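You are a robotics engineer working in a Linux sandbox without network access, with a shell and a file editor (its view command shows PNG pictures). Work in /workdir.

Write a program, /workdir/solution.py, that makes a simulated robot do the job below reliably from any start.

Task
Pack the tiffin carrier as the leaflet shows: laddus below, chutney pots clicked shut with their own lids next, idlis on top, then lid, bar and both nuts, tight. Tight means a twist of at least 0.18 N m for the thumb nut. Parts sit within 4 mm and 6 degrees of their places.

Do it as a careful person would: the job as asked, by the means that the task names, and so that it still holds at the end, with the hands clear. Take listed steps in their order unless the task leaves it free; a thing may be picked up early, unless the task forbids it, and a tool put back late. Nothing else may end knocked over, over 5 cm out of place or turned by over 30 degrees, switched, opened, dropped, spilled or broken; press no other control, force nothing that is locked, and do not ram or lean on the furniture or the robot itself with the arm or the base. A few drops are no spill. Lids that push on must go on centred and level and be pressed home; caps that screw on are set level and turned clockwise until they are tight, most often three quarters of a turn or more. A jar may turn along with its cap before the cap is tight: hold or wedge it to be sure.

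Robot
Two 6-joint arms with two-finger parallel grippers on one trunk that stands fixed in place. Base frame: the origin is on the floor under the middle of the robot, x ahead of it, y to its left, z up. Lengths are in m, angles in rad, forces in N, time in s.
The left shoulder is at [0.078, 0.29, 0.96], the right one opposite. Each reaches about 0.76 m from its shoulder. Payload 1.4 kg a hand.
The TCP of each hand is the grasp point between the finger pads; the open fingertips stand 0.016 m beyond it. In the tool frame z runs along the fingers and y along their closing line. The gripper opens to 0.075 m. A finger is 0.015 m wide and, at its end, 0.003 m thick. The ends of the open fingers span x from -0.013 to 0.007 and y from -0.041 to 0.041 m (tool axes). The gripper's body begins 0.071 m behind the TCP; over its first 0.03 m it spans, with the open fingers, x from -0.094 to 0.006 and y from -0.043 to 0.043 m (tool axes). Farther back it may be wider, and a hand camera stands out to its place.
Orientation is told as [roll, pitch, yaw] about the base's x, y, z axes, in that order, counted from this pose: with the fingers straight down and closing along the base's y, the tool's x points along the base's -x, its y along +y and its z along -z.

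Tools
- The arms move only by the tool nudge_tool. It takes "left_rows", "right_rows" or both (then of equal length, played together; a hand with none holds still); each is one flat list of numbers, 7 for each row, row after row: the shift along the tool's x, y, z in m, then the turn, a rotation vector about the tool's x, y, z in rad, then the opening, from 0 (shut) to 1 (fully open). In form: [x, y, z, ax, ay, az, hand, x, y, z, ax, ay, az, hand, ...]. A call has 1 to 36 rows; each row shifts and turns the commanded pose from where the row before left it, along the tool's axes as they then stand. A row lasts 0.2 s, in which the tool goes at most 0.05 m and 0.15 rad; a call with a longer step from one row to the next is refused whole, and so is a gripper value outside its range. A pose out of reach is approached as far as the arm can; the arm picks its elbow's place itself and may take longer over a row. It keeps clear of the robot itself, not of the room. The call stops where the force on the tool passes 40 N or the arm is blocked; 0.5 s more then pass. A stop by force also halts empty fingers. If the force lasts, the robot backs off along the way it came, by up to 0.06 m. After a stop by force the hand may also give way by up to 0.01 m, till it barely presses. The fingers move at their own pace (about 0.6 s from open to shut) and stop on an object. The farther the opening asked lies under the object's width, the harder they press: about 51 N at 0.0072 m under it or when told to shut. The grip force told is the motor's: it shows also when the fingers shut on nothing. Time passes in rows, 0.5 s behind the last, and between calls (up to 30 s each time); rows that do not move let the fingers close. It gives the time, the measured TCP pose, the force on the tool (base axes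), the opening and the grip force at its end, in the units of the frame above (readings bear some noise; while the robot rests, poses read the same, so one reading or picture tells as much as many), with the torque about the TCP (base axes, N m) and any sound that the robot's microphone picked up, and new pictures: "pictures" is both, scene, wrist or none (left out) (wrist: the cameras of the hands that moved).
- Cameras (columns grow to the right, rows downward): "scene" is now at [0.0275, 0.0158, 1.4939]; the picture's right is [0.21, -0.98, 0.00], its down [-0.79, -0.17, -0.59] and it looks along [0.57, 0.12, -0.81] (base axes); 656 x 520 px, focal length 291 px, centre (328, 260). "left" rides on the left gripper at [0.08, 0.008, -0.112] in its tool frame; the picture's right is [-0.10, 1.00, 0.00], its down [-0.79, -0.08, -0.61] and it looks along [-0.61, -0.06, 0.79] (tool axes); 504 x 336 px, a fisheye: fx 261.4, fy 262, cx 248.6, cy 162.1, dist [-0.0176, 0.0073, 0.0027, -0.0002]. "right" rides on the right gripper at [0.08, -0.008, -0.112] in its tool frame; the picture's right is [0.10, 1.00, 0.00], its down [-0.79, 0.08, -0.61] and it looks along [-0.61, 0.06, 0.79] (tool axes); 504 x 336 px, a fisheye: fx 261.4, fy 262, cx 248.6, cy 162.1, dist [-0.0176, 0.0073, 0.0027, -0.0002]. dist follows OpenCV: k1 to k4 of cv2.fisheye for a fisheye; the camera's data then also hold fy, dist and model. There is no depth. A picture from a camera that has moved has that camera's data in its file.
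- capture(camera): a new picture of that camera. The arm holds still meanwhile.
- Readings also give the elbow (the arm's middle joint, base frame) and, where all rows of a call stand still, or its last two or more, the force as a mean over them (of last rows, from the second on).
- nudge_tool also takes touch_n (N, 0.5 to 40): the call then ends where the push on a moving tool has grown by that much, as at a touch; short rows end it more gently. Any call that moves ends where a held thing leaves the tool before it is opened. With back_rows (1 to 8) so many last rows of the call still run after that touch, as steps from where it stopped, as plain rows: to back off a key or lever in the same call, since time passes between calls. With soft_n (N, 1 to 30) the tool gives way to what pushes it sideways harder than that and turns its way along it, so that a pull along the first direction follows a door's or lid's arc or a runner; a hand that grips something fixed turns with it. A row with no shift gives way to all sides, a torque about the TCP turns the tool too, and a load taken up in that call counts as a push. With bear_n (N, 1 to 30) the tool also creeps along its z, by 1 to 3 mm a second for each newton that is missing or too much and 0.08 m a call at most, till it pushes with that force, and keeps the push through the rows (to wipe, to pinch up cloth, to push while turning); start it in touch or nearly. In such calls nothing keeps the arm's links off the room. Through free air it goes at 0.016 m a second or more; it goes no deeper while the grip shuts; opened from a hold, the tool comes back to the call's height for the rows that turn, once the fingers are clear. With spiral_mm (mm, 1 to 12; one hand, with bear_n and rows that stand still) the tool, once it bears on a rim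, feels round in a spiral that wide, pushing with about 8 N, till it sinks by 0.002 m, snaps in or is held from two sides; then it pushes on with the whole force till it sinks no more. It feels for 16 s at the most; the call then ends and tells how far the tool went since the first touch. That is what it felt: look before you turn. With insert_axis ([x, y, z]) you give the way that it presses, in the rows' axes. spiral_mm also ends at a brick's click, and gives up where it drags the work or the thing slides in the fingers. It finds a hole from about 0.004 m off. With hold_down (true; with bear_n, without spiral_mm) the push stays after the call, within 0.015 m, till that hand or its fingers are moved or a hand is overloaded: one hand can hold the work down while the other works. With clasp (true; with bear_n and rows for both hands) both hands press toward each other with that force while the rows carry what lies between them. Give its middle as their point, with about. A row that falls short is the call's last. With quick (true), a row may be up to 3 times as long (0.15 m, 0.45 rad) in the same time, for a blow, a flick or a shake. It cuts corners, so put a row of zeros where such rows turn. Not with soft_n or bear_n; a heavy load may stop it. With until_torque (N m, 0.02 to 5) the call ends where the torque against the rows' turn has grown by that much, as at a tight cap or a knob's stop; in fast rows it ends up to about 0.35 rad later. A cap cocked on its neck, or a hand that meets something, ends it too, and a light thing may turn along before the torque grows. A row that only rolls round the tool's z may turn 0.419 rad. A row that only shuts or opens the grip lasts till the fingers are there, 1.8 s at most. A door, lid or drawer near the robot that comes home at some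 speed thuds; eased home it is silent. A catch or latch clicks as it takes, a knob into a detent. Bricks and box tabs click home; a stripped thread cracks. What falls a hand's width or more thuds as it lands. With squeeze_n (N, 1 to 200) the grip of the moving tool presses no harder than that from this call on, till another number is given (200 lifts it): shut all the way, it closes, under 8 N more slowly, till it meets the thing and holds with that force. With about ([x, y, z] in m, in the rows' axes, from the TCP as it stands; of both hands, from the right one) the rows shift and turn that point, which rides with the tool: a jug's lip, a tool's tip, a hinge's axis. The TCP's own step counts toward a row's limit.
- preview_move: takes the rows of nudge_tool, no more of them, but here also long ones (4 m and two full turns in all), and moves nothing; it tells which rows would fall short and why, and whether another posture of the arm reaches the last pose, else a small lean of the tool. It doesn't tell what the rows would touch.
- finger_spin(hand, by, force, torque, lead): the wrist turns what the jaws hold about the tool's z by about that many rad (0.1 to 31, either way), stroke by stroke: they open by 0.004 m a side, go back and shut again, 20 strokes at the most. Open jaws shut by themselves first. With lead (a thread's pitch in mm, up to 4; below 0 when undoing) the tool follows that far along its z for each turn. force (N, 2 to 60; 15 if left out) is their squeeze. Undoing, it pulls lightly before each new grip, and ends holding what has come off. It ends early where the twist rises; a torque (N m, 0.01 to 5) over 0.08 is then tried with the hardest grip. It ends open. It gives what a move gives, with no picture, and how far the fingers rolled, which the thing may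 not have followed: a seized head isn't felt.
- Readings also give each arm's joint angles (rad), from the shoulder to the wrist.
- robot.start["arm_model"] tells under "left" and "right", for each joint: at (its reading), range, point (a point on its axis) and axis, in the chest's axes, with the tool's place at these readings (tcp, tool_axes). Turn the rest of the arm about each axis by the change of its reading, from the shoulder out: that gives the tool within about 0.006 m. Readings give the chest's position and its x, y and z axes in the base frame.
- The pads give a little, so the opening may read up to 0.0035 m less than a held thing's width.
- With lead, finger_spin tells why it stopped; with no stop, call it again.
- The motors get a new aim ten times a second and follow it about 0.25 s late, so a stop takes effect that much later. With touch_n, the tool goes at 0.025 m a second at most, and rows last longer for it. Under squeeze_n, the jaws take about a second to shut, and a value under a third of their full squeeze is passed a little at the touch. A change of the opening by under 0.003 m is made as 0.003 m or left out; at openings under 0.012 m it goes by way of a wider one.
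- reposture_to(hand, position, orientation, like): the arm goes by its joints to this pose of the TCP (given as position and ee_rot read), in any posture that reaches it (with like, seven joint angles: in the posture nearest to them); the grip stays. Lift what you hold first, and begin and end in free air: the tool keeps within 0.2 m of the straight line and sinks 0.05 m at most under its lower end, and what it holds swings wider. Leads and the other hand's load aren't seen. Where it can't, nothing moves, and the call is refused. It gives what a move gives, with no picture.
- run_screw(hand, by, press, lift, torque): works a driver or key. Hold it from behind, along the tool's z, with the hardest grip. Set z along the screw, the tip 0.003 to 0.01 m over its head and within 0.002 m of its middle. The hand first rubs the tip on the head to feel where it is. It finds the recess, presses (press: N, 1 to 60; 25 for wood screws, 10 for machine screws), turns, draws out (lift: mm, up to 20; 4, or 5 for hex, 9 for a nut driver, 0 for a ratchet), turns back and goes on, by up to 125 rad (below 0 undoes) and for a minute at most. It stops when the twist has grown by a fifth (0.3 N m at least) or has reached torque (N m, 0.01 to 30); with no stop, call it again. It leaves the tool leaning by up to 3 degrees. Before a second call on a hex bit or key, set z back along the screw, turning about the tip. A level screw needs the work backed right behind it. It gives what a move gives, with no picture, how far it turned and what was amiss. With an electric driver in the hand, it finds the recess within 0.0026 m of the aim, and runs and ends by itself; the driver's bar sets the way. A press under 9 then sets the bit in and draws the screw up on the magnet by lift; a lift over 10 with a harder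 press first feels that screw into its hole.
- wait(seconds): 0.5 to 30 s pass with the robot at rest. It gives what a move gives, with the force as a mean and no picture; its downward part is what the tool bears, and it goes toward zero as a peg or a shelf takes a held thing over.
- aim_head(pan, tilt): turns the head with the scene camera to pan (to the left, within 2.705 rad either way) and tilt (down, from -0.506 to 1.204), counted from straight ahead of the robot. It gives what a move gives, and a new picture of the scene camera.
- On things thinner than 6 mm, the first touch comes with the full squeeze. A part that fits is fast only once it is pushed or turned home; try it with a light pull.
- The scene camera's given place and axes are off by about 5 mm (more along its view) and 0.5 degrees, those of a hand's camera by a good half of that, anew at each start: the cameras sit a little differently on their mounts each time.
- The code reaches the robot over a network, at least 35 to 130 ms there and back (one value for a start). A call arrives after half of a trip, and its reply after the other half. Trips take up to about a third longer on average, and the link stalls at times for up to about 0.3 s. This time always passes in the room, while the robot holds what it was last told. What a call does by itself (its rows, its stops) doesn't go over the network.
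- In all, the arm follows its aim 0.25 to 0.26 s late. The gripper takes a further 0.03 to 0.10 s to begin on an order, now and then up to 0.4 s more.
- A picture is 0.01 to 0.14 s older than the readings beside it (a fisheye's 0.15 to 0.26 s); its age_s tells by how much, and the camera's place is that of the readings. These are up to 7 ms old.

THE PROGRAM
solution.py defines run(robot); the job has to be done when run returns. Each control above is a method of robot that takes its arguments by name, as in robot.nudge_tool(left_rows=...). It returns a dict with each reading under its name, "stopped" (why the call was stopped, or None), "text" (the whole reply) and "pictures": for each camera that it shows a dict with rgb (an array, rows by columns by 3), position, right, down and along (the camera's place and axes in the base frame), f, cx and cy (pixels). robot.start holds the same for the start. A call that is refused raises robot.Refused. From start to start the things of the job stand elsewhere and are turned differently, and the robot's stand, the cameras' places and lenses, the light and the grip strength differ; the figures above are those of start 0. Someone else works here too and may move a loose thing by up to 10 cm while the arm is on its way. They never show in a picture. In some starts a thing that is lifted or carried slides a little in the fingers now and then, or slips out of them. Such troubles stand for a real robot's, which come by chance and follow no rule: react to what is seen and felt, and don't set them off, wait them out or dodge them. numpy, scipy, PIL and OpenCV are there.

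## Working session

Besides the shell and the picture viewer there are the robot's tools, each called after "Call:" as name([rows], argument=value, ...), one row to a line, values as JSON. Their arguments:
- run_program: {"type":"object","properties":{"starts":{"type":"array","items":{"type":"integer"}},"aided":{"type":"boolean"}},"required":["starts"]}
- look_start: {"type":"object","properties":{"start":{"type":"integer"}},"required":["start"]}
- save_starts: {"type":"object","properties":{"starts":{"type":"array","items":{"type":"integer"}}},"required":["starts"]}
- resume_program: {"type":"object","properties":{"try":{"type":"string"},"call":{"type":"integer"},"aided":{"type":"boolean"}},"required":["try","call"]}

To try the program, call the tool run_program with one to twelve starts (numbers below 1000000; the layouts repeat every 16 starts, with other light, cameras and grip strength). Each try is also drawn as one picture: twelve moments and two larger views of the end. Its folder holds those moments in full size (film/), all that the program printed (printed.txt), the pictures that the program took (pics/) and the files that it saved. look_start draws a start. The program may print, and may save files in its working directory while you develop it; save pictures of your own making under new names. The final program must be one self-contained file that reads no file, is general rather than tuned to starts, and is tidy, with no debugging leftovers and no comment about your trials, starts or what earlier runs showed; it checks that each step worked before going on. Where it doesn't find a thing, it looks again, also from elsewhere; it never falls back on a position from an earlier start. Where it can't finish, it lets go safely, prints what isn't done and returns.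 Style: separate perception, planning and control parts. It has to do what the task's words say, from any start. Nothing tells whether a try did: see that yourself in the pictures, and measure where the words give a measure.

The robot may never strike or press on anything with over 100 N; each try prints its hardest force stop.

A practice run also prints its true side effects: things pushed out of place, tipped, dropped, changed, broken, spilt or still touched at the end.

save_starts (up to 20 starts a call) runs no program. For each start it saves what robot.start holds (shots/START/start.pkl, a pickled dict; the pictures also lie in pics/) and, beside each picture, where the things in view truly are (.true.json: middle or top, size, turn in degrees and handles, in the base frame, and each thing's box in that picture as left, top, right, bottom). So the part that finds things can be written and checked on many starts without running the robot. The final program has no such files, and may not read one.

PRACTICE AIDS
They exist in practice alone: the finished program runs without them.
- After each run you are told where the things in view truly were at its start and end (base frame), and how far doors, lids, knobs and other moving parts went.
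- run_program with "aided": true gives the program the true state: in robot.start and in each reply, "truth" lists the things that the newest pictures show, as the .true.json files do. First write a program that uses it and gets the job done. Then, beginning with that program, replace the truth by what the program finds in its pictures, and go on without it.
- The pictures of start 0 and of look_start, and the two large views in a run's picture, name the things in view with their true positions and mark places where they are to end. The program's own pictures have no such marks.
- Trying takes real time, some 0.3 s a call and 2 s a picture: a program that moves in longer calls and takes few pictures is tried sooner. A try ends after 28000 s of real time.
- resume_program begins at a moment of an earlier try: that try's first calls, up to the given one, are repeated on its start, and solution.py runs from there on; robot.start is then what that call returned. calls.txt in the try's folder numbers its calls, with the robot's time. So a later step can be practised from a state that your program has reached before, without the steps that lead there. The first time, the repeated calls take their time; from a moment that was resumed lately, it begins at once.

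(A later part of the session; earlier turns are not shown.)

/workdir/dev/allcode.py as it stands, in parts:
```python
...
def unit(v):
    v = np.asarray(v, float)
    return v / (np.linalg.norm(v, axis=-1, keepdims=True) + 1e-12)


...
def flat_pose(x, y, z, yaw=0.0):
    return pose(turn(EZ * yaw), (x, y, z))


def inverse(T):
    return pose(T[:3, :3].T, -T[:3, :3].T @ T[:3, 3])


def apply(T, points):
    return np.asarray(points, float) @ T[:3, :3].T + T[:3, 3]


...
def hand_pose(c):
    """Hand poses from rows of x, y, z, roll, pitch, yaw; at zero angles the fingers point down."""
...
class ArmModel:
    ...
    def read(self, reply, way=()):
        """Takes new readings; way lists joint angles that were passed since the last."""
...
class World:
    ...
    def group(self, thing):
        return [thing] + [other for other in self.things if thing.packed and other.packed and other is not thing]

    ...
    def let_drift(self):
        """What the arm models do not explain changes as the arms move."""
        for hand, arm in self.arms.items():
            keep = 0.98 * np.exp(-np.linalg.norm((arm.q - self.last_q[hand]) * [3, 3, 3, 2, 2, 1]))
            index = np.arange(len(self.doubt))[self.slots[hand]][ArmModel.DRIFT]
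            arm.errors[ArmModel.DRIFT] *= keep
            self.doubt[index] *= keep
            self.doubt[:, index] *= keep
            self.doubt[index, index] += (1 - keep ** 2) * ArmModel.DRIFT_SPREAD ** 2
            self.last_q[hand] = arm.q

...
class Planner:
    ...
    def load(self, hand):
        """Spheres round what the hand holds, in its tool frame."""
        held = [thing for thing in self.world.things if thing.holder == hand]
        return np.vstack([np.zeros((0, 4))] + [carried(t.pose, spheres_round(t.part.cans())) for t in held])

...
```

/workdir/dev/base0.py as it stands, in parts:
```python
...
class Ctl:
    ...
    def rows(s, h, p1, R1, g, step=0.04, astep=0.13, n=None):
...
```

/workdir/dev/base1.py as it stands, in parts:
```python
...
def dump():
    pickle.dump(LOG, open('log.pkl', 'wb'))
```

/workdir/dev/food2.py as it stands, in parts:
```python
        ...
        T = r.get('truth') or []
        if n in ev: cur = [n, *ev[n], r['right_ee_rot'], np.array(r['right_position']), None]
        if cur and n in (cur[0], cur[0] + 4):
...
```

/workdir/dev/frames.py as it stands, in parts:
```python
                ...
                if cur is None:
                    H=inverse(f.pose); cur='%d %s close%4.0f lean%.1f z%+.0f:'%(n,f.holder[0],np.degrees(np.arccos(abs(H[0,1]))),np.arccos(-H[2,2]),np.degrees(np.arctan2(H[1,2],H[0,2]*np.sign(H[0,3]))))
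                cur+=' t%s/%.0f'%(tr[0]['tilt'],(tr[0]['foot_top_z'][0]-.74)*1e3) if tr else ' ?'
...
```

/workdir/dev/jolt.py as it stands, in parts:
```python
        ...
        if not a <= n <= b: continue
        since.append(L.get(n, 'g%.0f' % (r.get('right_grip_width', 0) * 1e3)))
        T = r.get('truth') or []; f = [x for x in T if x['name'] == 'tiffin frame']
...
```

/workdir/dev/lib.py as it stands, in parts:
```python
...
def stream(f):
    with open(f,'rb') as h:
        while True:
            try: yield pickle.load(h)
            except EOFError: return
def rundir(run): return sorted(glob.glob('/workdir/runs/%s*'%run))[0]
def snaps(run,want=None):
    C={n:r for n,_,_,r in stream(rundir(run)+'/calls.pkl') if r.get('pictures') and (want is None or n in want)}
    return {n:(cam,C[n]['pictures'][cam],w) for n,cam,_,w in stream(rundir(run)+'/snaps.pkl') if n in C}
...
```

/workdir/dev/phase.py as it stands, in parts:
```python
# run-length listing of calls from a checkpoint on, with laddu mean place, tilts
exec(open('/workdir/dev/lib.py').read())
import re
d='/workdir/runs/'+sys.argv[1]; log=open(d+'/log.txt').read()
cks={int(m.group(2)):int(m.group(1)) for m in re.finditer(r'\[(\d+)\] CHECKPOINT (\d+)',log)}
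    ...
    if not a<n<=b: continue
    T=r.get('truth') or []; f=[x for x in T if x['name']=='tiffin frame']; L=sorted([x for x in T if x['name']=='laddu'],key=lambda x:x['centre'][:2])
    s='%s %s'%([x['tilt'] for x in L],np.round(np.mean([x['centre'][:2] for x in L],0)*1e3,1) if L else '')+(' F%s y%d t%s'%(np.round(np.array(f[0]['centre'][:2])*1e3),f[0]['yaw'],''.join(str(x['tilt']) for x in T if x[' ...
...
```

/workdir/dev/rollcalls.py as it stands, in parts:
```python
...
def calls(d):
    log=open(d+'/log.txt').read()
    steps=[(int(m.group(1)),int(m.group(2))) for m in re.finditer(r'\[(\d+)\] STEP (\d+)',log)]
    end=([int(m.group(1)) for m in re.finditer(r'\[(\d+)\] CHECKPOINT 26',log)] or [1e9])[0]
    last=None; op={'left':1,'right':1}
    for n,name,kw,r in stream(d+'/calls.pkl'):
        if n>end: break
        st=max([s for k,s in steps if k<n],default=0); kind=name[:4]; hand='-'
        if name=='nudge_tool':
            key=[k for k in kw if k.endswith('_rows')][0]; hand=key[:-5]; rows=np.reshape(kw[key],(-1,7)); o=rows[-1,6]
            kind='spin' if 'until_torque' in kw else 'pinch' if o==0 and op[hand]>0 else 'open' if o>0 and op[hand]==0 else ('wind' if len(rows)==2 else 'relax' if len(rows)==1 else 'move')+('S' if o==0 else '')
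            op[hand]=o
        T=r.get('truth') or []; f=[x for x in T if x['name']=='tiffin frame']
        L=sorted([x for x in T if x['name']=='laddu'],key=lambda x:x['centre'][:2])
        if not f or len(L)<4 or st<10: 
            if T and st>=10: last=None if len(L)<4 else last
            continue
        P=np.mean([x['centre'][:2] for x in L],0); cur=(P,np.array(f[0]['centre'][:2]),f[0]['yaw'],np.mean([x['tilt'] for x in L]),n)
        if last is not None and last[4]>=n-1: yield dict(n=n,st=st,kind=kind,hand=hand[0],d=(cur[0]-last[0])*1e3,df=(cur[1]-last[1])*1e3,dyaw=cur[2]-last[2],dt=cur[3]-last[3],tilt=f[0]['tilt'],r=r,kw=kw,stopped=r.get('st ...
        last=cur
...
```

```bash
cd /workdir && cat > dev/release.py <<'E'
# laddu true place (base mm, minus its quarter's place) at: before opening, after opening, after rising; hand's yaw/lean
exec(open('/workdir/dev/lib.py').read())
import re
A=.0226; K=sys.argv[1]; rows=[]
for d in sorted(sum((glob.glob('/workdir/runs/%s*'%r) for r in sys.argv[2:]),[])):
    log=open(d+'/log.txt').read()
    lv={int(m.group(1)):np.array(m.group(2).split(),float) for m in re.finditer(r'\[(\d+)\]   LEAVE %s \[([^\]]*)\]'%K,log)}
    ap=sorted((int(m.group(1)),np.array(m.group(2).split(),float)) for m in re.finditer(r'\[(\d+)\]   APPROVE %s \[([^\]]*)\]'%K,log))
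    steps=[(int(m.group(1)),int(m.group(2))) for m in re.finditer(r'\[(\d+)\] STEP (\d+)',log)]
    cur=None; F=None
    for n,name,kw,r in stream(d+'/calls.pkl'):
        T=r.get('truth') or []; f=[x for x in T if x['name']=='tiffin frame']
        if f: F=flat_pose(*f[0]['centre'][:2],.74,np.radians(f[0]['yaw']))
        if n in lv:
            H=hand_pose([*r['right_position'],*r['right_ee_rot']]); end=min([a for a in ap if a[0]>n],key=lambda a:a[0],default=(n+8,np.zeros(6)))
            cur=dict(n=n,H=H,end=end,seq=[],w=[],st=max(s for k,s in steps if k<n),lv=lv[n])
        if cur:
            L=[x for x in T if x['name']==K]
            if 'right_grip_width' in r: cur['w'].append(r['right_grip_width']*1e3)
            if L:
                x=min(L,key=lambda x:np.linalg.norm(np.subtract(x['centre'],cur.get('p',cur['H'][:3,3])))); cur['p']=x['centre']
                p=apply(inverse(F),x['centre']); o=F[:2,:2]@(p[:2]-np.sign(p[:2])*A); y=unit(cur['H'][:3,1]*[1,1,0])[:2]; fw=np.array([y[1],-y[0]])
                cur['seq'].append((o@fw*1e3,o@y*1e3,p[2]*1e3,x['tilt'])); cur['q']=np.array([unit(F[:3,:3]@np.r_[np.sign(p[:2]),0])[:2]@v for v in (fw,y)])
            if n>=cur['end'][0]:
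                s=cur['seq']; rows.append((d[-11:],cur)); cur=None
pickle.dump(rows,open('/tmp/rel.pkl','wb'))
for d,c in sorted(rows,key=lambda r:-np.hypot(*r[1]['seq'][-1][:2]))[:32]:
    s=c['seq']; u=[s[0]]+[b for a,b in zip(s,s[1:]) if a!=b]
    print(d,c['st'],c['n'],'lean%.1f'%np.arccos(-c['H'][2,2]),'q',c['q'].round(1),'dz%.1f'%c['lv'][2],' '.join('(%.0f,%.0f,%.0f,t%d)'%v for v in u[:5]),'w',' '.join('%.0f'%w for w in c['w'][:6]),'est%.1f'%np.hypot(*c['end'][1][:2]))
a=np.array([c['seq'][0][:2] for d,c in rows]); b=np.array([c['seq'][-1][:2] for d,c in rows]); print('before',a.mean(0),a.std(0),'move',(b-a).mean(0),(b-a).std(0))
for lo,hi in((-9,2.5),(2.5,20)):
    m=np.array([lo<c['lv'][2]<=hi for d,c in rows]); print(lo,hi,m.sum(),'rms move',np.sqrt(((b-a)[m]**2).sum(1).mean()),'rms end',np.sqrt((b[m]**2).sum(1).mean()))
E
python3 dev/release.py laddu 031 032 | cut -c1-200
```

```text
031_start40 6 151 lean0.6 q [ 1.  -0.1] dz1.1 (2,-0,32,t1) (1,0,32,t1) (2,7,32,t22) w 33 33 38 38 est2.8
032_start23 8 186 lean0.3 q [-1.  -0.3] dz2.7 (5,-2,32,t3) w 33 33 38 38 est3.8
032_start21 7 165 lean0.5 q [ 1.  -0.1] dz0.6 (1,0,32,t0) (1,4,32,t14) w 33 33 38 38 est4.8
031_start33 7 162 lean0.5 q [ 1.  -0.1] dz0.6 (1,2,32,t1) (1,4,32,t5) w 33 33 38 38 est1.9
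032_start10 7 177 lean0.6 q [ 1.  -0.1] dz1.7 (1,-0,32,t2) (1,4,32,t16) w 34 34 38 38 est4.2
031_start40 8 196 lean0.3 q [-0.9  0.3] dz1.3 (2,-3,33,t0) (2,-3,32,t0) w 33 33 38 38 est2.6
031_start48 7 167 lean0.6 q [ 1.  -0.1] dz3.1 (1,1,35,t1) (1,1,32,t1) (1,3,32,t8) w 34 34 38 38 est3.0
032_start32 6 135 lean0.5 q [ 1.  -0.2] dz0.7 (2,0,32,t3) (2,0,33,t3) (2,0,32,t4) (3,-2,32,t9) w 34 34 39 39 est2.2
031_start48 8 194 lean0.2 q [-1.  -0.3] dz0.9 (3,-1,32,t2) w 33 33 38 38 est2.4
031_start48 6 137 lean0.5 q [ 1.  -0.2] dz0.1 (1,0,32,t1) (1,0,32,t2) (1,-3,32,t11) w 33 33 38 38 est2.9
032_start47 7 163 lean0.5 q [ 1.  -0.1] dz0.4 (1,2,33,t2) (1,2,32,t2) (0,3,32,t8) w 33 33 38 38 est1.6
032_start23 7 154 lean0.6 q [ 1.  -0.1] dz0.9 (3,-1,33,t1) (3,-1,32,t1) w 33 33 38 38 est0.2
032_start41 6 130 lean0.5 q [ 1.  -0.1] dz0.9 (1,1,32,t1) (1,3,32,t5) w 33 33 38 38 est2.4
031_start43 9 191 lean0.2 q [-0.9  0.3] dz1.4 (1,-2,32,t1) w 34 34 39 39 est2.9
032_start14 7 150 lean0.6 q [ 1.  -0.1] dz-0.2 (0,2,32,t2) (1,3,32,t2) w 33 33 38 38 est1.8
031_start38 7 165 lean0.5 q [ 1.  -0.1] dz1.0 (3,0,33,t1) (3,0,32,t1) w 33 33 38 38 est0.7
031_start20 6 138 lean0.3 q [-0.9 -0.5] dz0.9 (-1,1,32,t0) (-0,0,32,t2) (-1,2,32,t8) w 33 33 38 38 est2.9
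031_start56 7 181 lean0.6 q [ 1.  -0.1] dz0.9 (2,1,32,t1) (2,1,33,t1) (2,1,32,t1) w 33 33 38 38 est0.5
031_start56 8 202 lean0.3 q [-1.  -0.3] dz0.6 (0,-0,32,t1) (1,-2,32,t8) w 33 33 38 38 est2.5
031_start45 8 191 lean0.2 q [-0.9  0.5] dz3.1 (1,2,32,t4) w 32 32 38 38 est2.1
031_start34 7 158 lean0.5 q [ 1.  -0.1] dz1.1 (2,1,33,t1) (2,1,32,t1) w 34 34 38 38 est1.3
032_start12 9 202 lean0.2 q [-0.9  0.5] dz0.6 (-1,2,32,t1) w 33 33 38 38 est1.3
031_start61 7 157 lean0.6 q [ 1. -0.] dz1.1 (-0,-0,33,t1) (-0,-0,32,t1) (-1,2,32,t6) w 33 33 38 38 est2.1
031_start38 8 183 lean0.2 q [-1.  -0.3] dz1.9 (1,-2,33,t1) (1,-2,32,t1) w 33 33 38 38 est1.0
032_start10 9 224 lean0.2 q [-0.9  0.5] dz1.8 (-2,-2,32,t2) w 33 33 38 38 est1.5
032_start32 7 158 lean0.6 q [ 1. -0.] dz4.2 (2,0,36,t1) (2,0,32,t1) w 33 33 38 38 est0.3
031_start33 6 144 lean0.1 q [-0.9 -0.5] dz1.2 (1,-1,32,t1) (1,-1,32,t2) (2,0,32,t4) w 33 33 38 38 est1.5
031_start61 8 192 lean0.1 q [-0.9  0.5] dz3.0 (-0,-1,35,t1) (-2,-1,34,t1) (-2,-1,32,t1) w 33 33 38 38 est0.9
032_start47 9 212 lean0.1 q [-0.8  0.6] dz1.2 (-1,2,33,t2) (-1,2,33,t1) (-1,2,32,t1) w 33 33 38 38 est0.8
031_start38 6 143 lean0.1 q [-0.9 -0.5] dz0.7 (-0,-0,32,t1) (0,-1,32,t1) (-0,-2,32,t4) w 33 33 38 38 est1.8
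032_start47 8 192 lean0.2 q [-1.  -0.2] dz1.0 (0,2,32,t0) w 33 33 38 38 est1.7
032_start41 8 184 lean0.2 q [-1.   0.3] dz3.9 (1,-2,35,t0) (1,-2,35,t0) (1,-2,32,t0) w 33 33 38 38 est1.7
before [0.39 0.03] [1.13 1.06] move [0.01 0.26] [0.31 1.2 ]
-9 2.5 83 rms move 1.3262865997116826 rms end 1.988670253786639
2.5 20 13 rms move 0.7337993857046003 rms end 2.390462898799494
```

```bash
cd /workdir && python3 - <<'E'
exec(open('/workdir/dev/lib.py').read())
rows=pickle.load(open('/tmp/rel.pkl','rb'))
for d,c in sorted(rows,key=lambda r:-abs(r[1]['seq'][-1][1]-r[1]['seq'][0][1]))[:14]:
    print(d,c['n'],' '.join('(%.0f,%.0f,t%d)'%(v[0],v[1],v[3]) for v in c['seq']))
    H=c['H']; y=unit(H[:3,1]*[1,1,0])[:2]; fw=np.array([y[1],-y[0]]); out=[]
    for n,name,kw,r in stream('/workdir/runs/'+d+'/calls.pkl'):
        if c['n']<=n<=c['end'][0] and 'right_position' in r:
            p=np.array(r['right_position'])-H[:3,3]; out.append('%s%d(%.1f,%.1f,%.1f)w%.1f'%(name[:1],len(kw.get('right_rows',[]))//7,p[:2]@fw*1e3,p[:2]@y*1e3,p[2]*1e3,r['right_grip_width']*1e3))
        if n>c['end'][0]: break
    print('      roll %.2f'%H[2,1],' '.join(out))
E
```

```text
031_start40 151 (2,-0,t1) (1,0,t1) (1,0,t1) (2,7,t22) (2,7,t22)
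      roll 0.06 n3(0.0,0.0,0.0)w32.7 n1(-0.1,0.1,0.0)w32.7 n2(-0.2,0.0,-0.1)w37.6 n14(0.3,0.6,48.1)w37.6
032_start10 177 (1,-0,t2) (1,-0,t2) (1,-0,t2) (1,4,t16) (1,4,t16)
      roll 0.09 n3(0.0,0.0,0.0)w33.6 n1(0.3,0.1,0.2)w33.6 n2(0.6,0.3,0.3)w37.6 n14(-0.4,0.1,53.4)w37.6
032_start21 165 (1,0,t0) (1,0,t0) (1,0,t0) (1,4,t14) (1,4,t14)
      roll 0.04 n3(0.0,0.0,0.0)w33.0 n1(0.1,-0.0,0.1)w33.0 n2(0.1,-0.0,0.1)w37.9 n14(-0.6,-0.6,52.0)w37.9
031_start48 137 (1,0,t1) (1,0,t1) (1,0,t2) (1,-3,t11) (1,-3,t11)
      roll -0.13 n3(0.0,0.0,0.0)w33.0 n1(-0.2,0.2,0.3)w33.0 n2(-0.0,0.4,0.4)w37.8 n13(-1.0,-0.1,55.3)w38.1
031_start61 157 (-0,-0,t1) (-0,-0,t1) (-0,-0,t1) (-1,2,t6) (-1,2,t6)
      roll 0.08 n6(0.0,0.0,0.0)w32.7 n1(0.4,0.3,0.1)w32.7 n2(0.2,0.0,0.2)w37.8 n13(0.8,-2.1,53.0)w37.8
032_start32 135 (2,0,t3) (2,0,t3) (2,0,t4) (3,-2,t9) (3,-2,t9)
      roll -0.12 n3(0.0,0.0,0.0)w33.7 n1(-0.1,0.1,-0.1)w33.7 n2(-0.2,-0.3,0.0)w38.8 n14(0.8,-0.1,55.5)w38.8
031_start20 160 (1,-1,t4) (1,-1,t4) (1,-1,t4) (1,1,t2) (1,1,t2)
      roll 0.04 n3(0.0,0.0,0.0)w33.0 n1(0.0,0.0,0.1)w33.0 n2(0.7,0.8,0.4)w38.0 n14(0.7,-0.0,52.1)w38.0
031_start48 167 (1,1,t1) (1,1,t1) (1,1,t1) (1,3,t8) (1,3,t8)
      roll 0.15 n3(0.0,0.0,0.0)w33.7 n1(-0.3,0.5,0.0)w33.7 n2(0.0,0.5,-0.1)w38.5 n14(0.4,1.9,52.7)w38.5
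032_start12 161 (0,-1,t1) (0,-1,t1) (0,-1,t1) (0,1,t5) (0,1,t5)
      roll 0.06 n6(0.0,0.0,0.0)w32.8 n1(0.2,-0.0,0.2)w32.8 n2(0.1,-0.1,0.3)w37.7 n13(-0.4,-2.2,48.8)w37.7
032_start41 130 (1,1,t1) (1,1,t1) (1,1,t1) (1,3,t5) (1,3,t5)
      roll 0.11 n3(0.0,0.0,0.0)w33.0 n1(0.0,0.1,0.0)w33.0 n2(0.1,0.1,0.1)w37.9 n14(-1.1,-1.1,52.2)w37.9
031_start56 202 (0,-0,t1) (0,-0,t1) (0,-0,t1) (1,-2,t8) (1,-2,t8)
      roll -0.09 n3(0.0,0.0,0.0)w32.8 n1(0.0,-0.1,0.0)w32.8 n2(-0.1,-0.4,0.1)w37.8 n14(3.0,-3.0,55.8)w37.8
031_start33 162 (1,2,t1) (1,2,t1) (1,2,t1) (1,4,t5) (1,4,t5)
      roll 0.13 n3(0.0,0.0,0.0)w32.8 n1(-0.1,-0.1,0.0)w32.8 n2(-0.1,0.0,0.0)w37.8 n14(-1.2,-1.0,50.6)w37.8
031_start38 143 (-0,-0,t1) (-0,-0,t1) (0,-1,t1) (-0,-2,t4) (-0,-2,t4)
      roll -0.03 n6(0.0,0.0,0.0)w33.4 n1(0.3,-0.3,0.1)w33.4 n2(-0.3,-0.3,0.2)w38.2 n14(-2.1,-3.5,54.4)w38.2
031_start19 161 (-0,-0,t1) (-0,-0,t1) (-0,-0,t1) (-0,-1,t5) (-0,-1,t5)
      roll -0.07 n3(0.0,0.0,0.0)w32.9 n1(0.0,0.0,0.1)w32.9 n2(0.0,0.0,0.1)w37.8 n14(-0.5,-0.4,51.8)w37.8
```

```bash
cd /workdir && python3 dev/phase.py 031_start40 21 22 | awk '{k=$NF $(NF-1) $(NF-2) $(NF-3) $(NF-4); if (k!=l) print; l=k}' | cut -c1-120 | head -30; grep -A400 "STEP 22" runs/032_start32/log.txt | grep -m30 "  spin -\|STEP 23" | cut -c1-130 | head -16; grep -A400 "STEP 22" runs/031_start48/log.txt | grep -m30 "  spin -\|STEP 23" | cut -c1-130 | head -16; sed -n 14,22p dev/trial.py; sed -n 52,78p dev/trial.py
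```

```text
585 free     x7    0.0 [1, 13, 2, 0] [339.5 -28.5] F[339. -29.] y-40 t000000
627 rspin    x1   85.2 [2, 13, 4, 2] [338.5 -28.5] F[338. -29.] y-40 t000000
629 ropen    x1   87.5 [2, 13, 4, 2] [338.5 -28.5] F[339. -29.] y-40 t000000
635 rpinch   x1  100.3 [2, 13, 4, 2] [338.5 -28.5] F[338. -29.] y-39 t000000
636 rspin    x1  108.6 [4, 14, 6, 4] [337.8 -28.5] F[338. -29.] y-40 t000000
643 rpinch   x1  121.7 [4, 14, 7, 5] [337.5 -28.5] F[338. -29.] y-39 t000000
662 rspin    x1  177.9 [7, 15, 10, 7] [336.5 -29. ] F[338. -29.] y-39 t000000
678 rpinch   x1  214.6 [7, 15, 11, 8] [336.3 -29. ] F[337. -29.] y-39 t000000
679 rspin    x1  225.7 [8, 15, 12, 8] [335.8 -29. ] F[338. -29.] y-39 t000000
689 rpinch   x1  243.4 [8, 15, 12, 8] [335.5 -29. ] F[337. -29.] y-39 t000000
697 rpinch   x1  267.0 [10, 16, 13, 10] [335.2 -29. ] F[337. -29.] y-38 t000000
698 rspin    x1  277.3 [10, 16, 14, 11] [335. -29.] F[337. -29.] y-38 t000000
704 rpinch   x1  289.2 [10, 16, 14, 11] [334.5 -29. ] F[337. -29.] y-38 t000000
[610]   spin -3.15 of -3.15 err [-0.6  0.6 -1. ] twist 0.10 w 25.2 ['173.3']
[617]   spin -3.15 of -3.15 err [-0.2  1.1 -1.3] twist 0.09 w 25.2 ['172.8']
[625]   spin -3.15 of -3.15 err [-0.5  0.9 -1.3] twist 0.15 w 25.2 ['172.5']
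[632]   spin -3.15 of -3.15 err [-0.6  0.6 -0.9] twist 0.11 w 24.8 ['172.2']
[640]   spin -3.15 of -3.15 err [-1.1  0.7 -1. ] twist 0.09 w 24.8 ['171.7']
[648]   spin -3.14 of -3.15 err [ 0.1  2.3 -1.2] twist 0.13 w 24.8 ['171.3']
[656]   spin -3.15 of -3.15 err [-0.1  2.  -1.1] twist 0.13 w 24.8 ['170.7']
[664]   spin -3.15 of -3.15 err [ 0.1  2.4 -1.4] twist 0.15 w 24.8 ['170.3']
[672]   spin -3.15 of -3.15 err [-0.2  0.7 -1.2] twist 0.09 w 24.8 ['169.8']
[680]   spin -3.14 of -3.15 err [-0.1  2.4 -1.1] twist 0.13 w 24.8 ['169.3']
[688]   spin -3.15 of -3.15 err [-1.1  0.6 -1.2] twist 0.13 w 24.8 ['168.9']
[696]   spin -3.15 of -3.15 err [ 0.7  3.4 -1.1] twist 0.18 w 24.8 ['168.6']
[704]   spin -1.33 of -3.15 err [-0.6  2.4 -0.7] twist -0.17 w 24.8 ['168.1']
[704] STEP 23 putting on a nut
[807]   spin -2.70 of -2.70 err [ 1.2  2.3 -1.6] twist 0.20 w 24.5 ['167.8', '173.1']
[815]   spin -2.65 of -2.65 err [ 1.9  1.7 -1.7] twist 0.17 w 24.8 ['168.0', '172.5']
[637]   spin -3.14 of -3.15 err [-0.1  1.7 -1.1] twist 0.13 w 25.1 ['173.5']
[644]   spin -3.15 of -3.15 err [-0.8  0.5 -0.9] twist 0.11 w 24.9 ['173.1']
[651]   spin -3.15 of -3.15 err [-0.2  1.6 -1.3] twist 0.15 w 24.6 ['172.7']
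[658]   spin -3.15 of -3.15 err [-0.2  2.3 -1.2] twist 0.12 w 24.9 ['172.3']
[666]   spin -3.15 of -3.15 err [-0.3  2.5 -0.8] twist 0.15 w 24.6 ['171.9']
[674]   spin -3.14 of -3.15 err [-1.1  2.2 -1.3] twist 0.11 w 24.9 ['171.4']
[684]   spin -3.15 of -3.15 err [-1.7  1.4 -1.1] twist 0.18 w 24.9 ['170.9']
[692]   spin -3.14 of -3.15 err [ 0.2  3.4 -1.2] twist 0.16 w 24.6 ['170.4']
[700]   spin -3.15 of -3.15 err [-0.5  1.2 -1.4] twist 0.11 w 24.9 ['170.0']
[708]   spin -3.15 of -3.15 err [-1.   1.3 -0.9] twist 0.18 w 24.9 ['169.5']
[716]   spin -3.15 of -3.15 err [ 1.2  4.7 -1.1] twist 0.13 w 24.6 ['169.1']
[724]   spin -3.14 of -3.15 err [ 0.9  3.3 -1.7] twist 0.15 w 24.9 ['168.7']
[732]   spin -1.54 of -3.15 err [-0.   2.  -0.8] twist -0.12 w 24.6 ['168.4']
[732] STEP 23 putting on a nut
[802]   spin -2.60 of -2.60 err [ 2.5  4.1 -1.5] twist 0.14 w 24.6 ['167.7', '173.2']
[810]   spin -2.60 of -2.60 err [ 2.6  3.9 -2. ] twist 0.22 w 24.6 ['167.7', '172.6']
def steps(job, tag, upto=99):
    try:
        for i, (name, step, *args) in enumerate(job.steps()):
            if i > (-1 if tag is None else tag) and i <= upto:
                say('STEP', i, name); job.persist(step, *args); checkpoint(job, i); say('TRUE', true_stack(job))
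        if upto == 99: print('ALL DONE')
    except Setback: print('GAVE UP at', name)
    if upto == 99: job.withdraw(); job.overview()
    print(true_stack(job))
DROPS = {41: 'lift', 42: 'way', 43: 'over', 44: 'way2'}
def inject(job, mode):
    """Dev only: opens the fingers for a moment, as a slip would."""
    rng = np.random.default_rng(len(mode)); had = set(); follow, pick, hover = Hand.follow, Handler.pick, Handler.hover
    def drop(hand):
        t = hand.held; had.add(t.part.name); tell('DROP', t, mm(job.world.where(t)[:3, 3] - [0, 0, .74]).round())
        for o in (min(hand.width + .012, .075), 0):
            r = hand.robot.nudge_tool(**{hand.name + '_rows': [0.] * 6 + [float(o / .075)]})
        hand.take_readings(r); raise Setback('the %s slipped out (forced)' % t)
    def due(hand, names=None): return hand.held and hand.held.part.name not in had and (names is None or hand.held.part.name in names)
    def pick2(j, hand, *a):
        pick(j, hand, *a)
        if mode == 'lift' and due(hand): drop(hand)
    def follow2(h, poses, free=True):
        if mode[:3] == 'way' and due(h, None if mode == 'way' else ('green pot', 'red pot lid', 'idli', 'laddu', 'nut')) and len(poses) > 16:
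            follow(h, poses[:int(len(poses) * rng.uniform(.25, .5))], free); drop(h)
        follow(h, poses, free)
    def hover2(j, hand, *a):
        hover(j, hand, *a)
        if mode == 'over' and due(hand, ('laddu', 'idli')):
            c = j.stack[-1].pose[:3, 3] - j.world.where(hand.held)[:3, 3]
            hand.straight(shifted(hand.at, [1.8 * c[0], 1.8 * c[1], 0.0] if hand.held.part.name == 'idli' else [.7 * c[0] + c[1], .7 * c[1] - c[0], 0])); drop(hand)
    Handler.pick, Hand.follow, Handler.hover = pick2, follow2, hover2
def batch(job, tag):
    mode = DROPS.get(int(os.getcwd().split('start')[-1]))
    if mode: inject(job, mode)
    steps(job, tag)
```

```bash
cd /workdir && cat runs/0[23]*/log.txt | grep ">>" | sed 's/^\[[0-9]*\] *>> //; s/[0-9.]\+/N/g' | cut -c1-170 | sort | uniq -c | sort -rn | head -20; grep -h -A3 "left the tool" runs/0[23]*/log.txt | grep -v "^--" | cut -c1-150 | head -60
```

```text
    371 nudge_tool stopped in row N (right hand): the torque grew by the amount asked; the commanded pose is now the measured one ['stopped in row N (right hand): the torque grew
    128 nudge_tool None ['heard: snap']
     91 nudge_tool None ['right hand out of reach, approached as far as the arm can: row N (row N: the arm would meet the other arm; short by N m and N rad)']
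     34 nudge_tool None ['right hand out of reach, approached as far as the arm can: row N (row N: joint N at its end (N is at the shoulder); short by N m and N rad)']
     31 nudge_tool stopped in row N (left hand): the torque grew by the amount asked; the commanded pose is now the measured one ['stopped in row N (left hand): the torque grew b
     18 nudge_tool stopped in row N (right hand): it sank and bears again, or is held from two sides; the commanded pose is now the measured one ['the right tool went since the f
     15 nudge_tool stopped in row N (right hand): the held thing left the tool; the commanded pose is now the measured one ['stopped in row N (right hand): the held thing left th
     14 nudge_tool None ['the right tool went since the first touch: [N, N, -N]']
     11 nudge_tool stopped in row N (left hand): the held thing left the tool; the commanded pose is now the measured one ['stopped in row N (left hand): the held thing left the 
      9 nudge_tool None ['the right tool went since the first touch: [N, -N, -N]']
      9 nudge_tool None ['left hand out of reach, approached as far as the arm can: row N (row N: the arm would meet the other arm; short by N m and N rad)']
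      4 nudge_tool None ['the right tool went since the first touch: [-N, N, -N]']
      3 nudge_tool None ['left hand out of reach, approached as far as the arm can: row N (row N: joint N at its end (N is at the shoulder); short by N m and N rad)']
      3 nudge_tool None ["right hand out of reach, approached as far as the arm can: row N (row N: the arm would meet the robot's body; short by N m and N rad)"]
      2 nudge_tool None ['the right tool went since the first touch: [-N, -N, N]']
      2 nudge_tool None ['heard: thud']
      1 nudge_tool stopped in row N (right hand): the force on the tool passed its limit at N N (the readings are from after the stop); the commanded pose is now the measured one
      1 nudge_tool stopped in row N (right hand): the arm was blocked (forearm on something outside); the commanded pose is now the measured one ['the right forearm leant on some
      1 nudge_tool None ['the right tool went since the first touch: [-N, -N, -N]']
      1 nudge_tool None ['the right forearm leant on something, up to N N']
[1582]    >> nudge_tool stopped in row 15 (right hand): the held thing left the tool; the commanded pose is now the measured one ['stopped in row 15 (
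[1582]   spin -1.76 of -3.40 err [-15.3 -13.4   0.7] twist 0.02 w 0.0 ['170.2', '167.8']
[1586]   move r 7 [302.   6. 966.] err [ 0.1 -0.3  0. ] 0.1deg dq [-1. -1.  1. -1.  0.  1.] bend 1.01 F [1.3, 2.7, -0.1] w 38.0
[1587]   move r 29 [322.  18. 968.] err [-0.4  0.4  0.3] 0.1deg dq [ 1. -2.  3. -3. -0.  1.] bend 0.83 F [-1.6, -2.6, -1.9] w 38.0
[2157]    >> nudge_tool stopped in row 13 (right hand): the held thing left the tool; the commanded pose is now the measured one ['stopped in row 13 (
[2157]   spin -1.41 of -3.40 err [-10.3 -15.5   1.8] twist 0.02 w 0.0 ['170.3', '167.7']
[2161]   move r 7 [309.   4. 967.] err [-0.5 -0.1  0.2] 0.1deg dq [ 1. -2.  2.  0.  0. -0.] bend 0.98 F [-0.6, -1.0, -0.8] w 38.0
[2162]   move r 27 [324.  19. 968.] err [ 0.3  0.2 -0. ] 0.2deg dq [ 1.  2. -3.  1.  3. -0.] bend 0.80 F [3.1, 3.5, 1.7] w 38.0
[2550]    >> nudge_tool stopped in row 13 (right hand): the held thing left the tool; the commanded pose is now the measured one ['stopped in row 13 (
[2550]   spin -1.49 of -3.40 err [-10.6 -14.5   2.2] twist -0.01 w 0.0 ['170.8', '167.7']
[2554]   move r 7 [308.   7. 968.] err [-0.7 -1.3 -0.2] 0.2deg dq [-1. -2.  5.  2. -1.  1.] bend 0.98 F [0.1, -0.8, -2.2] w 38.0
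[2555]   move r 27 [324.  22. 969.] err [0.2 0.4 0.9] 0.3deg dq [-2.  1. -4.  2. -4.  0.] bend 0.79 F [-0.6, -1.3, -1.0] w 38.0
[2799]    >> nudge_tool stopped in row 12 (right hand): the held thing left the tool; the commanded pose is now the measured one ['stopped in row 12 (
[2799]   spin -1.30 of -3.40 err [ -6.8 -15.6   1.2] twist -0.04 w 0.0 ['170.5', '167.6']
[2803]   move r 7 [314.  10. 968.] err [-0.3 -0.6  0.2] 0.4deg dq [-1.  4. -8.  9. -1.  1.] bend 0.92 F [0.5, 0.5, -0.6] w 38.0
[2804]   move r 25 [325.  26. 968.] err [-0.5 -0.3 -0.2] 0.1deg dq [ 1. -4.  7. -4.  1.  1.] bend 0.77 F [-4.8, -4.1, -3.8] w 38.0
[2903]    >> nudge_tool stopped in row 11 (right hand): the held thing left the tool; the commanded pose is now the measured one ['stopped in row 11 (
[2903]   spin -1.22 of -3.40 err [ -7.  -14.6   2.3] twist -0.06 w 0.0 ['170.5', '167.5']
[2907]   move r 7 [317.  12. 967.] err [ 0.  -1.  -0.9] 0.5deg dq [-2.  6. -6.  8. -1.  0.] bend 0.91 F [-0.5, -0.3, -0.5] w 38.0
[2908]   move r 23 [326.  29. 967.] err [-0.3  0.5 -1.4] 0.2deg dq [ 0.  2.  3. -3. -2. -1.] bend 0.76 F [-2.7, -3.1, -2.9] w 38.0
[3271]    >> nudge_tool stopped in row 11 (right hand): the held thing left the tool; the commanded pose is now the measured one ['stopped in row 11 (
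[3271]   spin -1.21 of -3.40 err [ -6.9 -14.7   3.3] twist -0.00 w 0.2 ['170.8', '167.3']
[3275]   move r 7 [317.  18. 969.] err [-0.2 -0.1 -1.1] 0.2deg dq [ 0.  2.  1. -0.  1.  1.] bend 0.89 F [-1.2, -1.8, -1.6] w 37.3
[3276]   move r 22 [327.  34. 969.] err [0.  0.2 0.6] 0.1deg dq [ 0. -1. -0. -1.  0.  2.] bend 0.74 F [2.0, 2.1, -0.1] w 37.3
[293]    >> nudge_tool stopped in row 6 (right hand): the held thing left the tool; the commanded pose is now the measured one ['stopped in row 6 (rig
[293] the right hand was stopped: stopped in row 6 (right hand): the held thing left the tool; the commanded pose is now the measured one
[295] the green pot slipped out of the right hand
[296]   move r 3 [579. -50. 802.] err [-0.2  1.1 -1.4] 0.2deg dq [ 2.  7. -9.  5. -1.  0.] bend 0.75 F [-1.6, -0.4, -0.4] w 0.0
[296]   LOCATE green pot
[328]    >> nudge_tool stopped in row 9 (right hand): the held thing left the tool; the commanded pose is now the measured one ['stopped in row 9 (rig
[328] the right hand was stopped: stopped in row 9 (right hand): the held thing left the tool; the commanded pose is now the measured one
[330] the red pot slipped out of the right hand
[331]   move r 3 [ 560. -263.  816.] err [ 0.7 -0.2  2.5] 0.3deg dq [-0. -6.  0. -0.  1.  0.] bend 1.31 F [-0.5, -0.1, -0.8] w 0.0
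[331]   LOCATE red pot
[79]    >> nudge_tool stopped in row 19 (right hand): the held thing left the tool; the commanded pose is now the measured one ['stopped in row 19 (ri
[79] the right hand was stopped: stopped in row 19 (right hand): the held thing left the tool; the commanded pose is now the measured one
[80]   LOCATE frame
[82]   move r 34 [433. -61. 857.] err [ 0.1 -0.3 -0.4] 0.1deg dq [ 0. -0.  3. -4.  2. -0.] bend 1.58 F [-2.6, -1.3, -1.8] w 0.0
[83] look r cam 0.9mm 0.14deg tra:95(0.9,0.0) fra:90(19.3,9.0) div:83(0.8,0.0) pot:86(0.8,0.0) div:90(0.8,0.0)
[268]    >> nudge_tool stopped in row 9 (right hand): the held thing left the tool; the commanded pose is now the measured one ['stopped in row 9 (rig
[268] the right hand was stopped: stopped in row 9 (right hand): the held thing left the tool; the commanded pose is now the measured one
[270] the red pot slipped out of the right hand
[271]   move r 3 [ 497. -317.  814.] err [ 0.6 -0.3 -0.2] 0.1deg dq [-1.  1. -1. -2. -0.  0.] bend 1.16 F [-0.3, 0.2, 0.1] w 0.0
[271]   LOCATE red pot
[1079]    >> nudge_tool stopped in row 12 (left hand): the held thing left the tool; the commanded pose is now the measured one ['stopped in row 12 (l
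[1079] the left hand was stopped: stopped in row 12 (left hand): the held thing left the tool; the commanded pose is now the measured one
[1081]   move l 11 [139. 482. 988.] err [-1.   2.2 -1.5] 1.6deg dq [-4. 20. -8.  4. 12. 17.] bend 1.63 F [0.1, 0.0, -1.9] w 0.0
[1084]   move r 19 [360. -42. 913.] err [  0.1  10.  -53.9] 2.3deg dq [  12.   46.  156. -205.  -24.  -18.] bend 1.44 F [4.8, 4.0, 0.2] w 36.2
[1085] look r cam 0.3mm 0.05deg tra:100 bar!11 nut!22 nut!0 lid!17
[120]    >> nudge_tool stopped in row 12 (right hand): the held thing left the tool; the commanded pose is now the measured one ['stopped in row 12 (r
[120] the right hand was stopped: stopped in row 12 (right hand): the held thing left the tool; the commanded pose is now the measured one
[123]   LOCATE laddu
[124]   move r 22 [252.  18. 866.] err [ 0.1 -1.1 -1.4] 0.5deg dq [-3.  6. -3.  5. -4. -4.] bend 1.50 F [0.2, 0.3, -0.1] w 12.1
[125] look r cam 1.5mm 0.23deg tra:100 fra:86 idl:97 redC:100 gre:100 bar:98 lad:73(9.1,0.0) div:89(1.0,0.5)
[327]    >> nudge_tool stopped in row 7 (left hand): the held thing left the tool; the commanded pose is now the measured one ['stopped in row 7 (left
[327] the left hand was stopped: stopped in row 7 (left hand): the held thing left the tool; the commanded pose is now the measured one
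[329]   move l 3 [322.  78. 938.] err [0.5 0.1 2.3] 0.1deg dq [-1. -1. -8.  7.  0.  1.] bend 1.42 F [1.5, -1.3, 0.8] w 0.0
[329]   LOCATE frame
[330]   move l 18 [354.  13. 856.] err [0.7 0.4 1.4] 0.2deg dq [-1.  2. -8.  9.  2.  1.] bend 1.11 F [-1.4, 0.8, -1.0] w 0.0
[87]    >> nudge_tool stopped in row 7 (left hand): the held thing left the tool; the commanded pose is now the measured one ['stopped in row 7 (left 
```

```bash
cd /workdir && sed -n 1,250p src/d_picture.py
```

```text
# =====================================================================================
# Perception 1: single pictures. Finds the edges of a part and fits its pose to them.
# =====================================================================================

SHADES = {"orange": (0.7, 0.0, -0.7), "pale": (0.0, 0.7, -0.7), "green": (-0.5, 0.8, -0.3),
          "red": (0.8, -0.4, -0.4), "purple": (-0.5, -0.3, 0.8), "dark": (-0.4, -0.3, -0.7)}
SHADE_ROW = {name: i for i, name in enumerate([*SHADES, "steel", "shiny", "dazzling"])}
GLARE_ROW = len(SHADE_ROW)
TRAY_RGB = np.array([105.0, 92.0, 141.0])
HUES = {"purple": (0.13, 0.40), "wood": (0.33, -0.25), "orange": (0.56, -0.85), "red": (0.95, 0.0),
        "green": (-0.45, -0.5), "grey": (0.0, 0.0)}     # log of red and of blue over green
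LEAST_CONTRAST = np.array([5.0, 2.5, 3.0, 4.0, 6.0, 7.0, 2.5, 2.5, 2.5])   # of an edge, for each shade
PIXEL_NOISE = 0.5
FEWEST_POINTS = 12      # of an outline, from which anything can be told


def joined(edges):
    points, along, out = (np.vstack([edge[i] for edge in edges]) for i in range(3))
    return points, along, out, np.concatenate([np.full(len(edge[0]), SHADE_ROW[edge[3]]) for edge in edges])


def hidden(points, eye, cans, margin):
    """Which points cannot be seen from the eye because a can, grown by the margin, is in the way."""
    if len(cans) == 0:
        return np.zeros(len(points), bool)
    d = (eye - points)[:, None]
    o = points[:, None, :2] - cans[:, :2]
    a, b, c = (d[..., :2] ** 2).sum(-1) + 1e-12, (o * d[..., :2]).sum(-1), (o ** 2).sum(-1)

    def crossing(radius):
        root = np.sqrt(np.maximum(b * b - a * (c - np.maximum(radius, 0) ** 2), 0))
        return (-b - root) / a, (-b + root) / a

    rise = np.maximum(d[..., 2], 1e-6)
    first, last = crossing(cans[:, 3] + margin)
    first = np.maximum(np.maximum(first, (cans[:, 4] - margin - points[:, 2:]) / rise), 0)
    last = np.minimum(np.minimum(last, (cans[:, 5] + margin - points[:, 2:]) / rise), 1)
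    bore_first, bore_last = crossing(np.where(cans[:, 2] > 0, cans[:, 2] - margin, 0))
    return ((first < last) & ~((first >= bore_first) & (last <= bore_last))).any(1)


def colour_gains(shot):
    """Gains that give the trays their usual colour, and the number of pixels they rest on."""
    rgb = cv2.GaussianBlur(np.asarray(shot["rgb"], np.float32)[..., :3], (0, 0), 1.5)
    r, g, b = np.moveaxis(np.log(rgb + 6), 2, 0)
    purple = (r + b - 2 * g > 0.3) & (b > r) & (g > 3.5)
    if purple.sum() < 500:
        return np.ones(3), 0
    return TRAY_RGB / np.median(rgb[purple], 0), int(purple.sum())


class Picture:
    def __init__(self, camera, shot, gains):
        self.camera = camera
        self.stated = camera_pose(shot)
        self.focal = np.array([shot["f"], shot.get("fy", shot["f"])], float)
        self.centre = np.array([shot["cx"], shot["cy"]], float)
        self.fisheye = shot.get("dist")
        self.rgb = cv2.GaussianBlur(np.asarray(shot["rgb"], np.float32)[..., :3], (0, 0), 0.7) * np.float32(gains)
        chroma = np.linalg.norm(self.rgb - self.rgb.mean(2, keepdims=True), axis=2)
        level = (self.rgb / np.float32(gains)).mean(2)
        # by so many pixels bright things swell
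        glare = 0.45 * np.log(level + 20) + 0.4 * np.clip((level - 230) / 20, 0, 1)
        self.shades = np.vstack([self.rgb @ np.float32(v) for v in SHADES.values()] + [-chroma] * 3 + [glare])
        self.free = np.zeros(self.rgb.shape[:2], np.uint8)
        self.free[3:-3, 3:-3] = 1
        if self.fisheye is not None:
            v, u = np.indices(self.free.shape)
            self.free[np.hypot(u - self.centre[0], v - self.centre[1]) > self.focal[0]] = 0

    def lens(self, angle):
        square, k = np.minimum(angle ** 2, 2.5), self.fisheye
        return 1 + square * (k[0] + square * (k[1] + square * (k[2] + square * k[3])))

    def pixel(self, points):
        """Pixels of points that are given in the camera's frame."""
        if self.fisheye is None:
            return points[..., :2] / np.maximum(points[..., 2:], 1e-3) * self.focal + self.centre
        r = np.hypot(points[..., 0], points[..., 1]) + 1e-12
        angle = np.arctan2(r, points[..., 2])
        return points[..., :2] * (angle * self.lens(angle) / r)[..., None] * self.focal + self.centre

    def ray(self, pixels):
        m = (np.asarray(pixels, float) - self.centre) / self.focal
        if self.fisheye is None:
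            return unit(np.concatenate([m, np.ones_like(m[..., :1])], -1))
        angle = r = np.linalg.norm(m, axis=-1) + 1e-12
        for _ in range(4):
            angle = r / self.lens(angle)
        return np.concatenate([m * (np.sin(angle) / r)[..., None], np.cos(angle)[..., None]], -1)

    def cover(self, spheres, margin):
        """Marks what lies behind these spheres (camera's frame) as out of sight."""
        distance = np.linalg.norm(spheres[:, :3], axis=1)
        near = (spheres[:, 2] > 0.25 * distance) & (distance > 1.3 * spheres[:, 3])
        sizes = self.focal[0] * spheres[:, 3] / (distance if self.fisheye is not None else np.abs(spheres[:, 2]) + 1e-6)
        for at, size in zip(self.pixel(spheres[near, :3]), sizes[near]):
            cv2.circle(self.free, (int(round(at[0])), int(round(at[1]))), int(1.05 * size + margin), 0, -1)

    def index(self, pixels):
        return tuple(np.clip(np.round(pixels[..., i]), 0, self.free.shape[1 - i] - 1).astype(int) for i in (1, 0))

    def is_free(self, pixels):
        return self.free[self.index(pixels)] > 0

    def has_colour(self, pixels, colour):
        rgb = self.rgb[self.index(pixels)]
        level, logs = rgb.mean(-1), np.log(rgb + 6)
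        hue = logs[..., [0, 2]] - logs[..., 1:2]
        nearest = np.array(list(HUES))[np.linalg.norm(hue[..., None, :] - list(HUES.values()), axis=-1).argmin(-1)]
        if colour == "white":
            return (nearest == "grey") & (level > 115)
        if colour == "black":
            return ((nearest == "grey") | (nearest == "purple")) & (level < 60)
        return nearest == colour

    def line_strength(self, points, across):
        """How clearly a thin line runs through these points (camera's frame)."""
        at = [self.pixel(points + k * across) for k in (-0.003, -0.0007, 0.0007, 0.003)]
        levels = np.log(np.array([self.rgb[self.index(a)].mean(-1) + 10 for a in at]))
        return np.abs(np.diff(levels, axis=0)).sum(0) - np.abs(levels[0] - levels[3]), self.is_free(at[1])

    def shade_at(self, pixels, rows):
        rows_each = self.free.shape[0]
        v = np.clip(pixels[..., 1], 0, rows_each - 1) + rows * rows_each
        return cv2.remap(self.shades, np.float32(pixels[..., 0]), np.float32(v), cv2.INTER_LINEAR,
                         borderMode=cv2.BORDER_REPLICATE)

    def project_edges(self, points, along, out):
        """Pixels, tangents and outward normals of edge points given in the camera's frame."""
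        at = self.pixel(points)
        tangent = unit(self.pixel(points + 1e-4 * along) - at)
        normal = tangent[..., ::-1] * [1, -1]
        normal *= np.sign((normal * (self.pixel(points + 1e-4 * out) - at)).sum(-1, keepdims=True) + 1e-15)
        return at, tangent, normal

    def falls(self, scan, tangent, rows):
        """How fast a shade falls outward along each scan line."""
        profile = sum(self.shade_at(scan + k * tangent[:, None], rows) for k in (-1.2, 0.0, 1.2)) / 3
        return (profile[:, :-4] - profile[:, 4:]) / 2

    @staticmethod
    def best_peaks(fall, least, steps, weights):
        before, middle, after = fall[:, :-2], fall[:, 1:-1], fall[:, 2:]
        score = np.where((middle >= before) & (middle > after) & (middle > least), middle, 0) * weights
        best = np.arange(len(fall)), score.argmax(1)
        fine = 0.25 * (before - after)[best] / np.minimum((before - 2 * middle + after)[best], -1e-6)
        return steps[best[1]] + fine, score[best] > 0

    def seek_edges(self, at, tangent, normal, rows, reach, lenient=True):
        """How far outward the best edge lies from each pixel, within reach; NaN where there is none.
        If lenient, a step in brightness will do where a coloured part has its own colour behind it."""
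        steps = np.arange(-reach - 1.5, reach + 1.6, 0.5)
        scan, steps = at[:, None] + steps[:, None] * normal[:, None], steps[3:-3]
        weights = self.is_free(scan[:, 3:-3]) * np.exp(-0.5 * (steps / reach) ** 2)
        fall, bright = self.falls(scan, tangent, rows[:, None]), 110 * np.abs(self.falls(scan, tangent, GLARE_ROW))
        fall = np.where(rows[:, None] == SHADE_ROW["shiny"], np.hypot(np.maximum(fall, 0), bright), fall)
        offset, found = self.best_peaks(fall, LEAST_CONTRAST[rows, None], steps, weights)
        grey_offset, on_grey = self.best_peaks(bright, 2.5, steps, weights)
        on_grey &= ~found & ((rows == SHADE_ROW["steel"]) & (reach < 3.6) | (rows < SHADE_ROW["purple"]) & lenient)
        offset, found = np.where(on_grey, grey_offset, offset), found | on_grey
        flanks = at[:, None] + (offset[:, None] + [-2.5, 2.5])[..., None] * normal[:, None]
        inner, outer = self.shade_at(flanks, GLARE_ROW).T
        return np.where(found, offset - (inner - outer), np.nan)


def rough_tray_pose(picture, guess, doubt):
    """The pose near a poor guess that has purple inside the tray's rim and wood round it, and its doubt."""
    points, _, out, _ = joined(Tray().outline(None))
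    pixels = np.moveaxis(np.indices(picture.free.shape)[::-1], 0, -1)
    signs = (np.float32(picture.has_colour(pixels, "purple")) - picture.has_colour(pixels, "wood")) * picture.free
    dice, best, spread = np.random.default_rng(0), np.zeros(6), 1.5 * doubt
    for margin in (0.024, 0.016, 0.010, 0.007, 0.005, 0.004):
        offs = dice.multivariate_normal(best, spread, 700, check_valid="ignore")
        R = Rotation.from_rotvec(offs[:, 3:]).as_matrix().transpose(0, 2, 1)
        scores = -0.002 * (offs @ np.linalg.pinv(doubt) * offs).sum(1)
        for k in (-1.0, -0.4, 0.4, 1.0):
            seen = apply(guess, (points + k * margin * out) @ R + offs[:, None, :3])
            scores -= np.sign(k) * signs[picture.index(picture.pixel(seen))].mean(1) / 4
        elite = offs[np.argsort(-scores)[:35]]
        best, spread = elite.mean(0), 1.5 * np.cov(elite.T) + 0.002 * doubt
    return guess @ small_move(best), spread + 0.01 * doubt


class Sighting:
    """The pose of a part in the camera's frame, fitted to its edges in one picture."""

    def __init__(self, picture, part, guess, doubt, shown, lenient=True):
        self.pose, self.support, self.share = guess, 0, 0.0
        self.expected = self.marks = 0      # points in view, and those of them that tell how it is turned
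        reach = None
        while reach != 2.0:
            R = self.pose[:3, :3]
            points, along, out, rows = (a[shown] for a in joined(part.outline(inverse(self.pose)[:3, 3])))
            seen = apply(self.pose, points)
            at, tangent, normal = picture.project_edges(seen, along @ R.T, out @ R.T)
            scale = picture.focal[0] / np.linalg.norm(seen, axis=1)
            if reach is None:
                reach = self.first_reach(points, scale, doubt)
            else:
                reach = max(0.6 * reach, 2.0)
            free = picture.is_free(at)
            offset = picture.seek_edges(at, tangent, normal, rows, reach, lenient)
            found = free & ~np.isnan(offset)
            self.expected = int(free.sum())
            if found.sum() < 6:
                return
            edge = at[found] + offset[found, None] * normal[found]
            planes = unit(np.cross(picture.ray(edge), along[found] @ R.T))
            planes *= (np.sign((planes * (out[found] @ R.T)).sum(1)) * scale[found])[:, None]
            spacing = np.median(np.linalg.norm(np.diff(at, axis=0), axis=1))
            for width in (reach / 2, reach / 3, max(reach / 5, 0.6)):
                miss = (planes * apply(self.pose, points[found])).sum(1)
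                local = planes @ self.pose[:3, :3]
                J = np.c_[local, np.cross(points[found], local)]
                noise = max(width * 0.8, PIXEL_NOISE)
                weight = min(spacing / 3, 1.0) / (1 + (miss / (2 * width)) ** 2) ** 2 / noise ** 2
                H, slope = self.information(J, miss, weight, normal[found])
                moved = move_of(inverse(guess) @ self.pose)
                step = doubt @ np.linalg.solve(np.eye(6) + H @ doubt, H @ moved - slope) - moved
                self.pose = guess @ small_move(moved + step)
        values, axes = np.linalg.eigh(H)
        sure = values > 1e-9 * values[-1]
        self.rows = (axes[:, sure] * np.sqrt(values[sure])).T
        self.rest = -(axes[:, sure] / np.sqrt(values[sure])).T @ (slope + H @ step)
        miss = miss + J @ step
        agreeing = np.abs(miss - np.clip(np.median(miss), -0.6, 0.6)) < 0.8
        self.support = int(agreeing.sum())
        self.share = self.support / self.expected
        telling = np.flatnonzero(shown) >= part.plain
        self.marks, matched = int((telling & free).sum()), int(agreeing[telling[found]].sum())
        if self.marks >= FEWEST_POINTS and matched < 0.28 * self.marks:
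            self.share = matched / self.marks

    @staticmethod
    def first_reach(points, scale, doubt):
        spread = [np.trace(G @ doubt @ G.T) for G in (np.c_[np.eye(3), -skew(p)] for p in points[::7])]
        return float(np.clip(2.0 * np.sqrt(max(spread)) * np.median(scale), 3.5, 40.0))

    @staticmethod
    def information(J, miss, weight, normals):
        """Normal equations, less what a common bias of the edges or of the shape could explain."""
        bias = np.c_[0.25 * np.ones(len(J)), 0.12 * normals, J * np.r_[[0.00012] * 3, [0.002] * 3]]
        A = np.c_[J, miss]
        weighted = bias * weight[:, None]
        cross = A.T @ weighted
        M = A.T @ (A * weight[:, None]) - cross @ np.linalg.solve(np.eye(9) + bias.T @ weighted, cross.T)
        return M[:6, :6], M[:6, 6]
```

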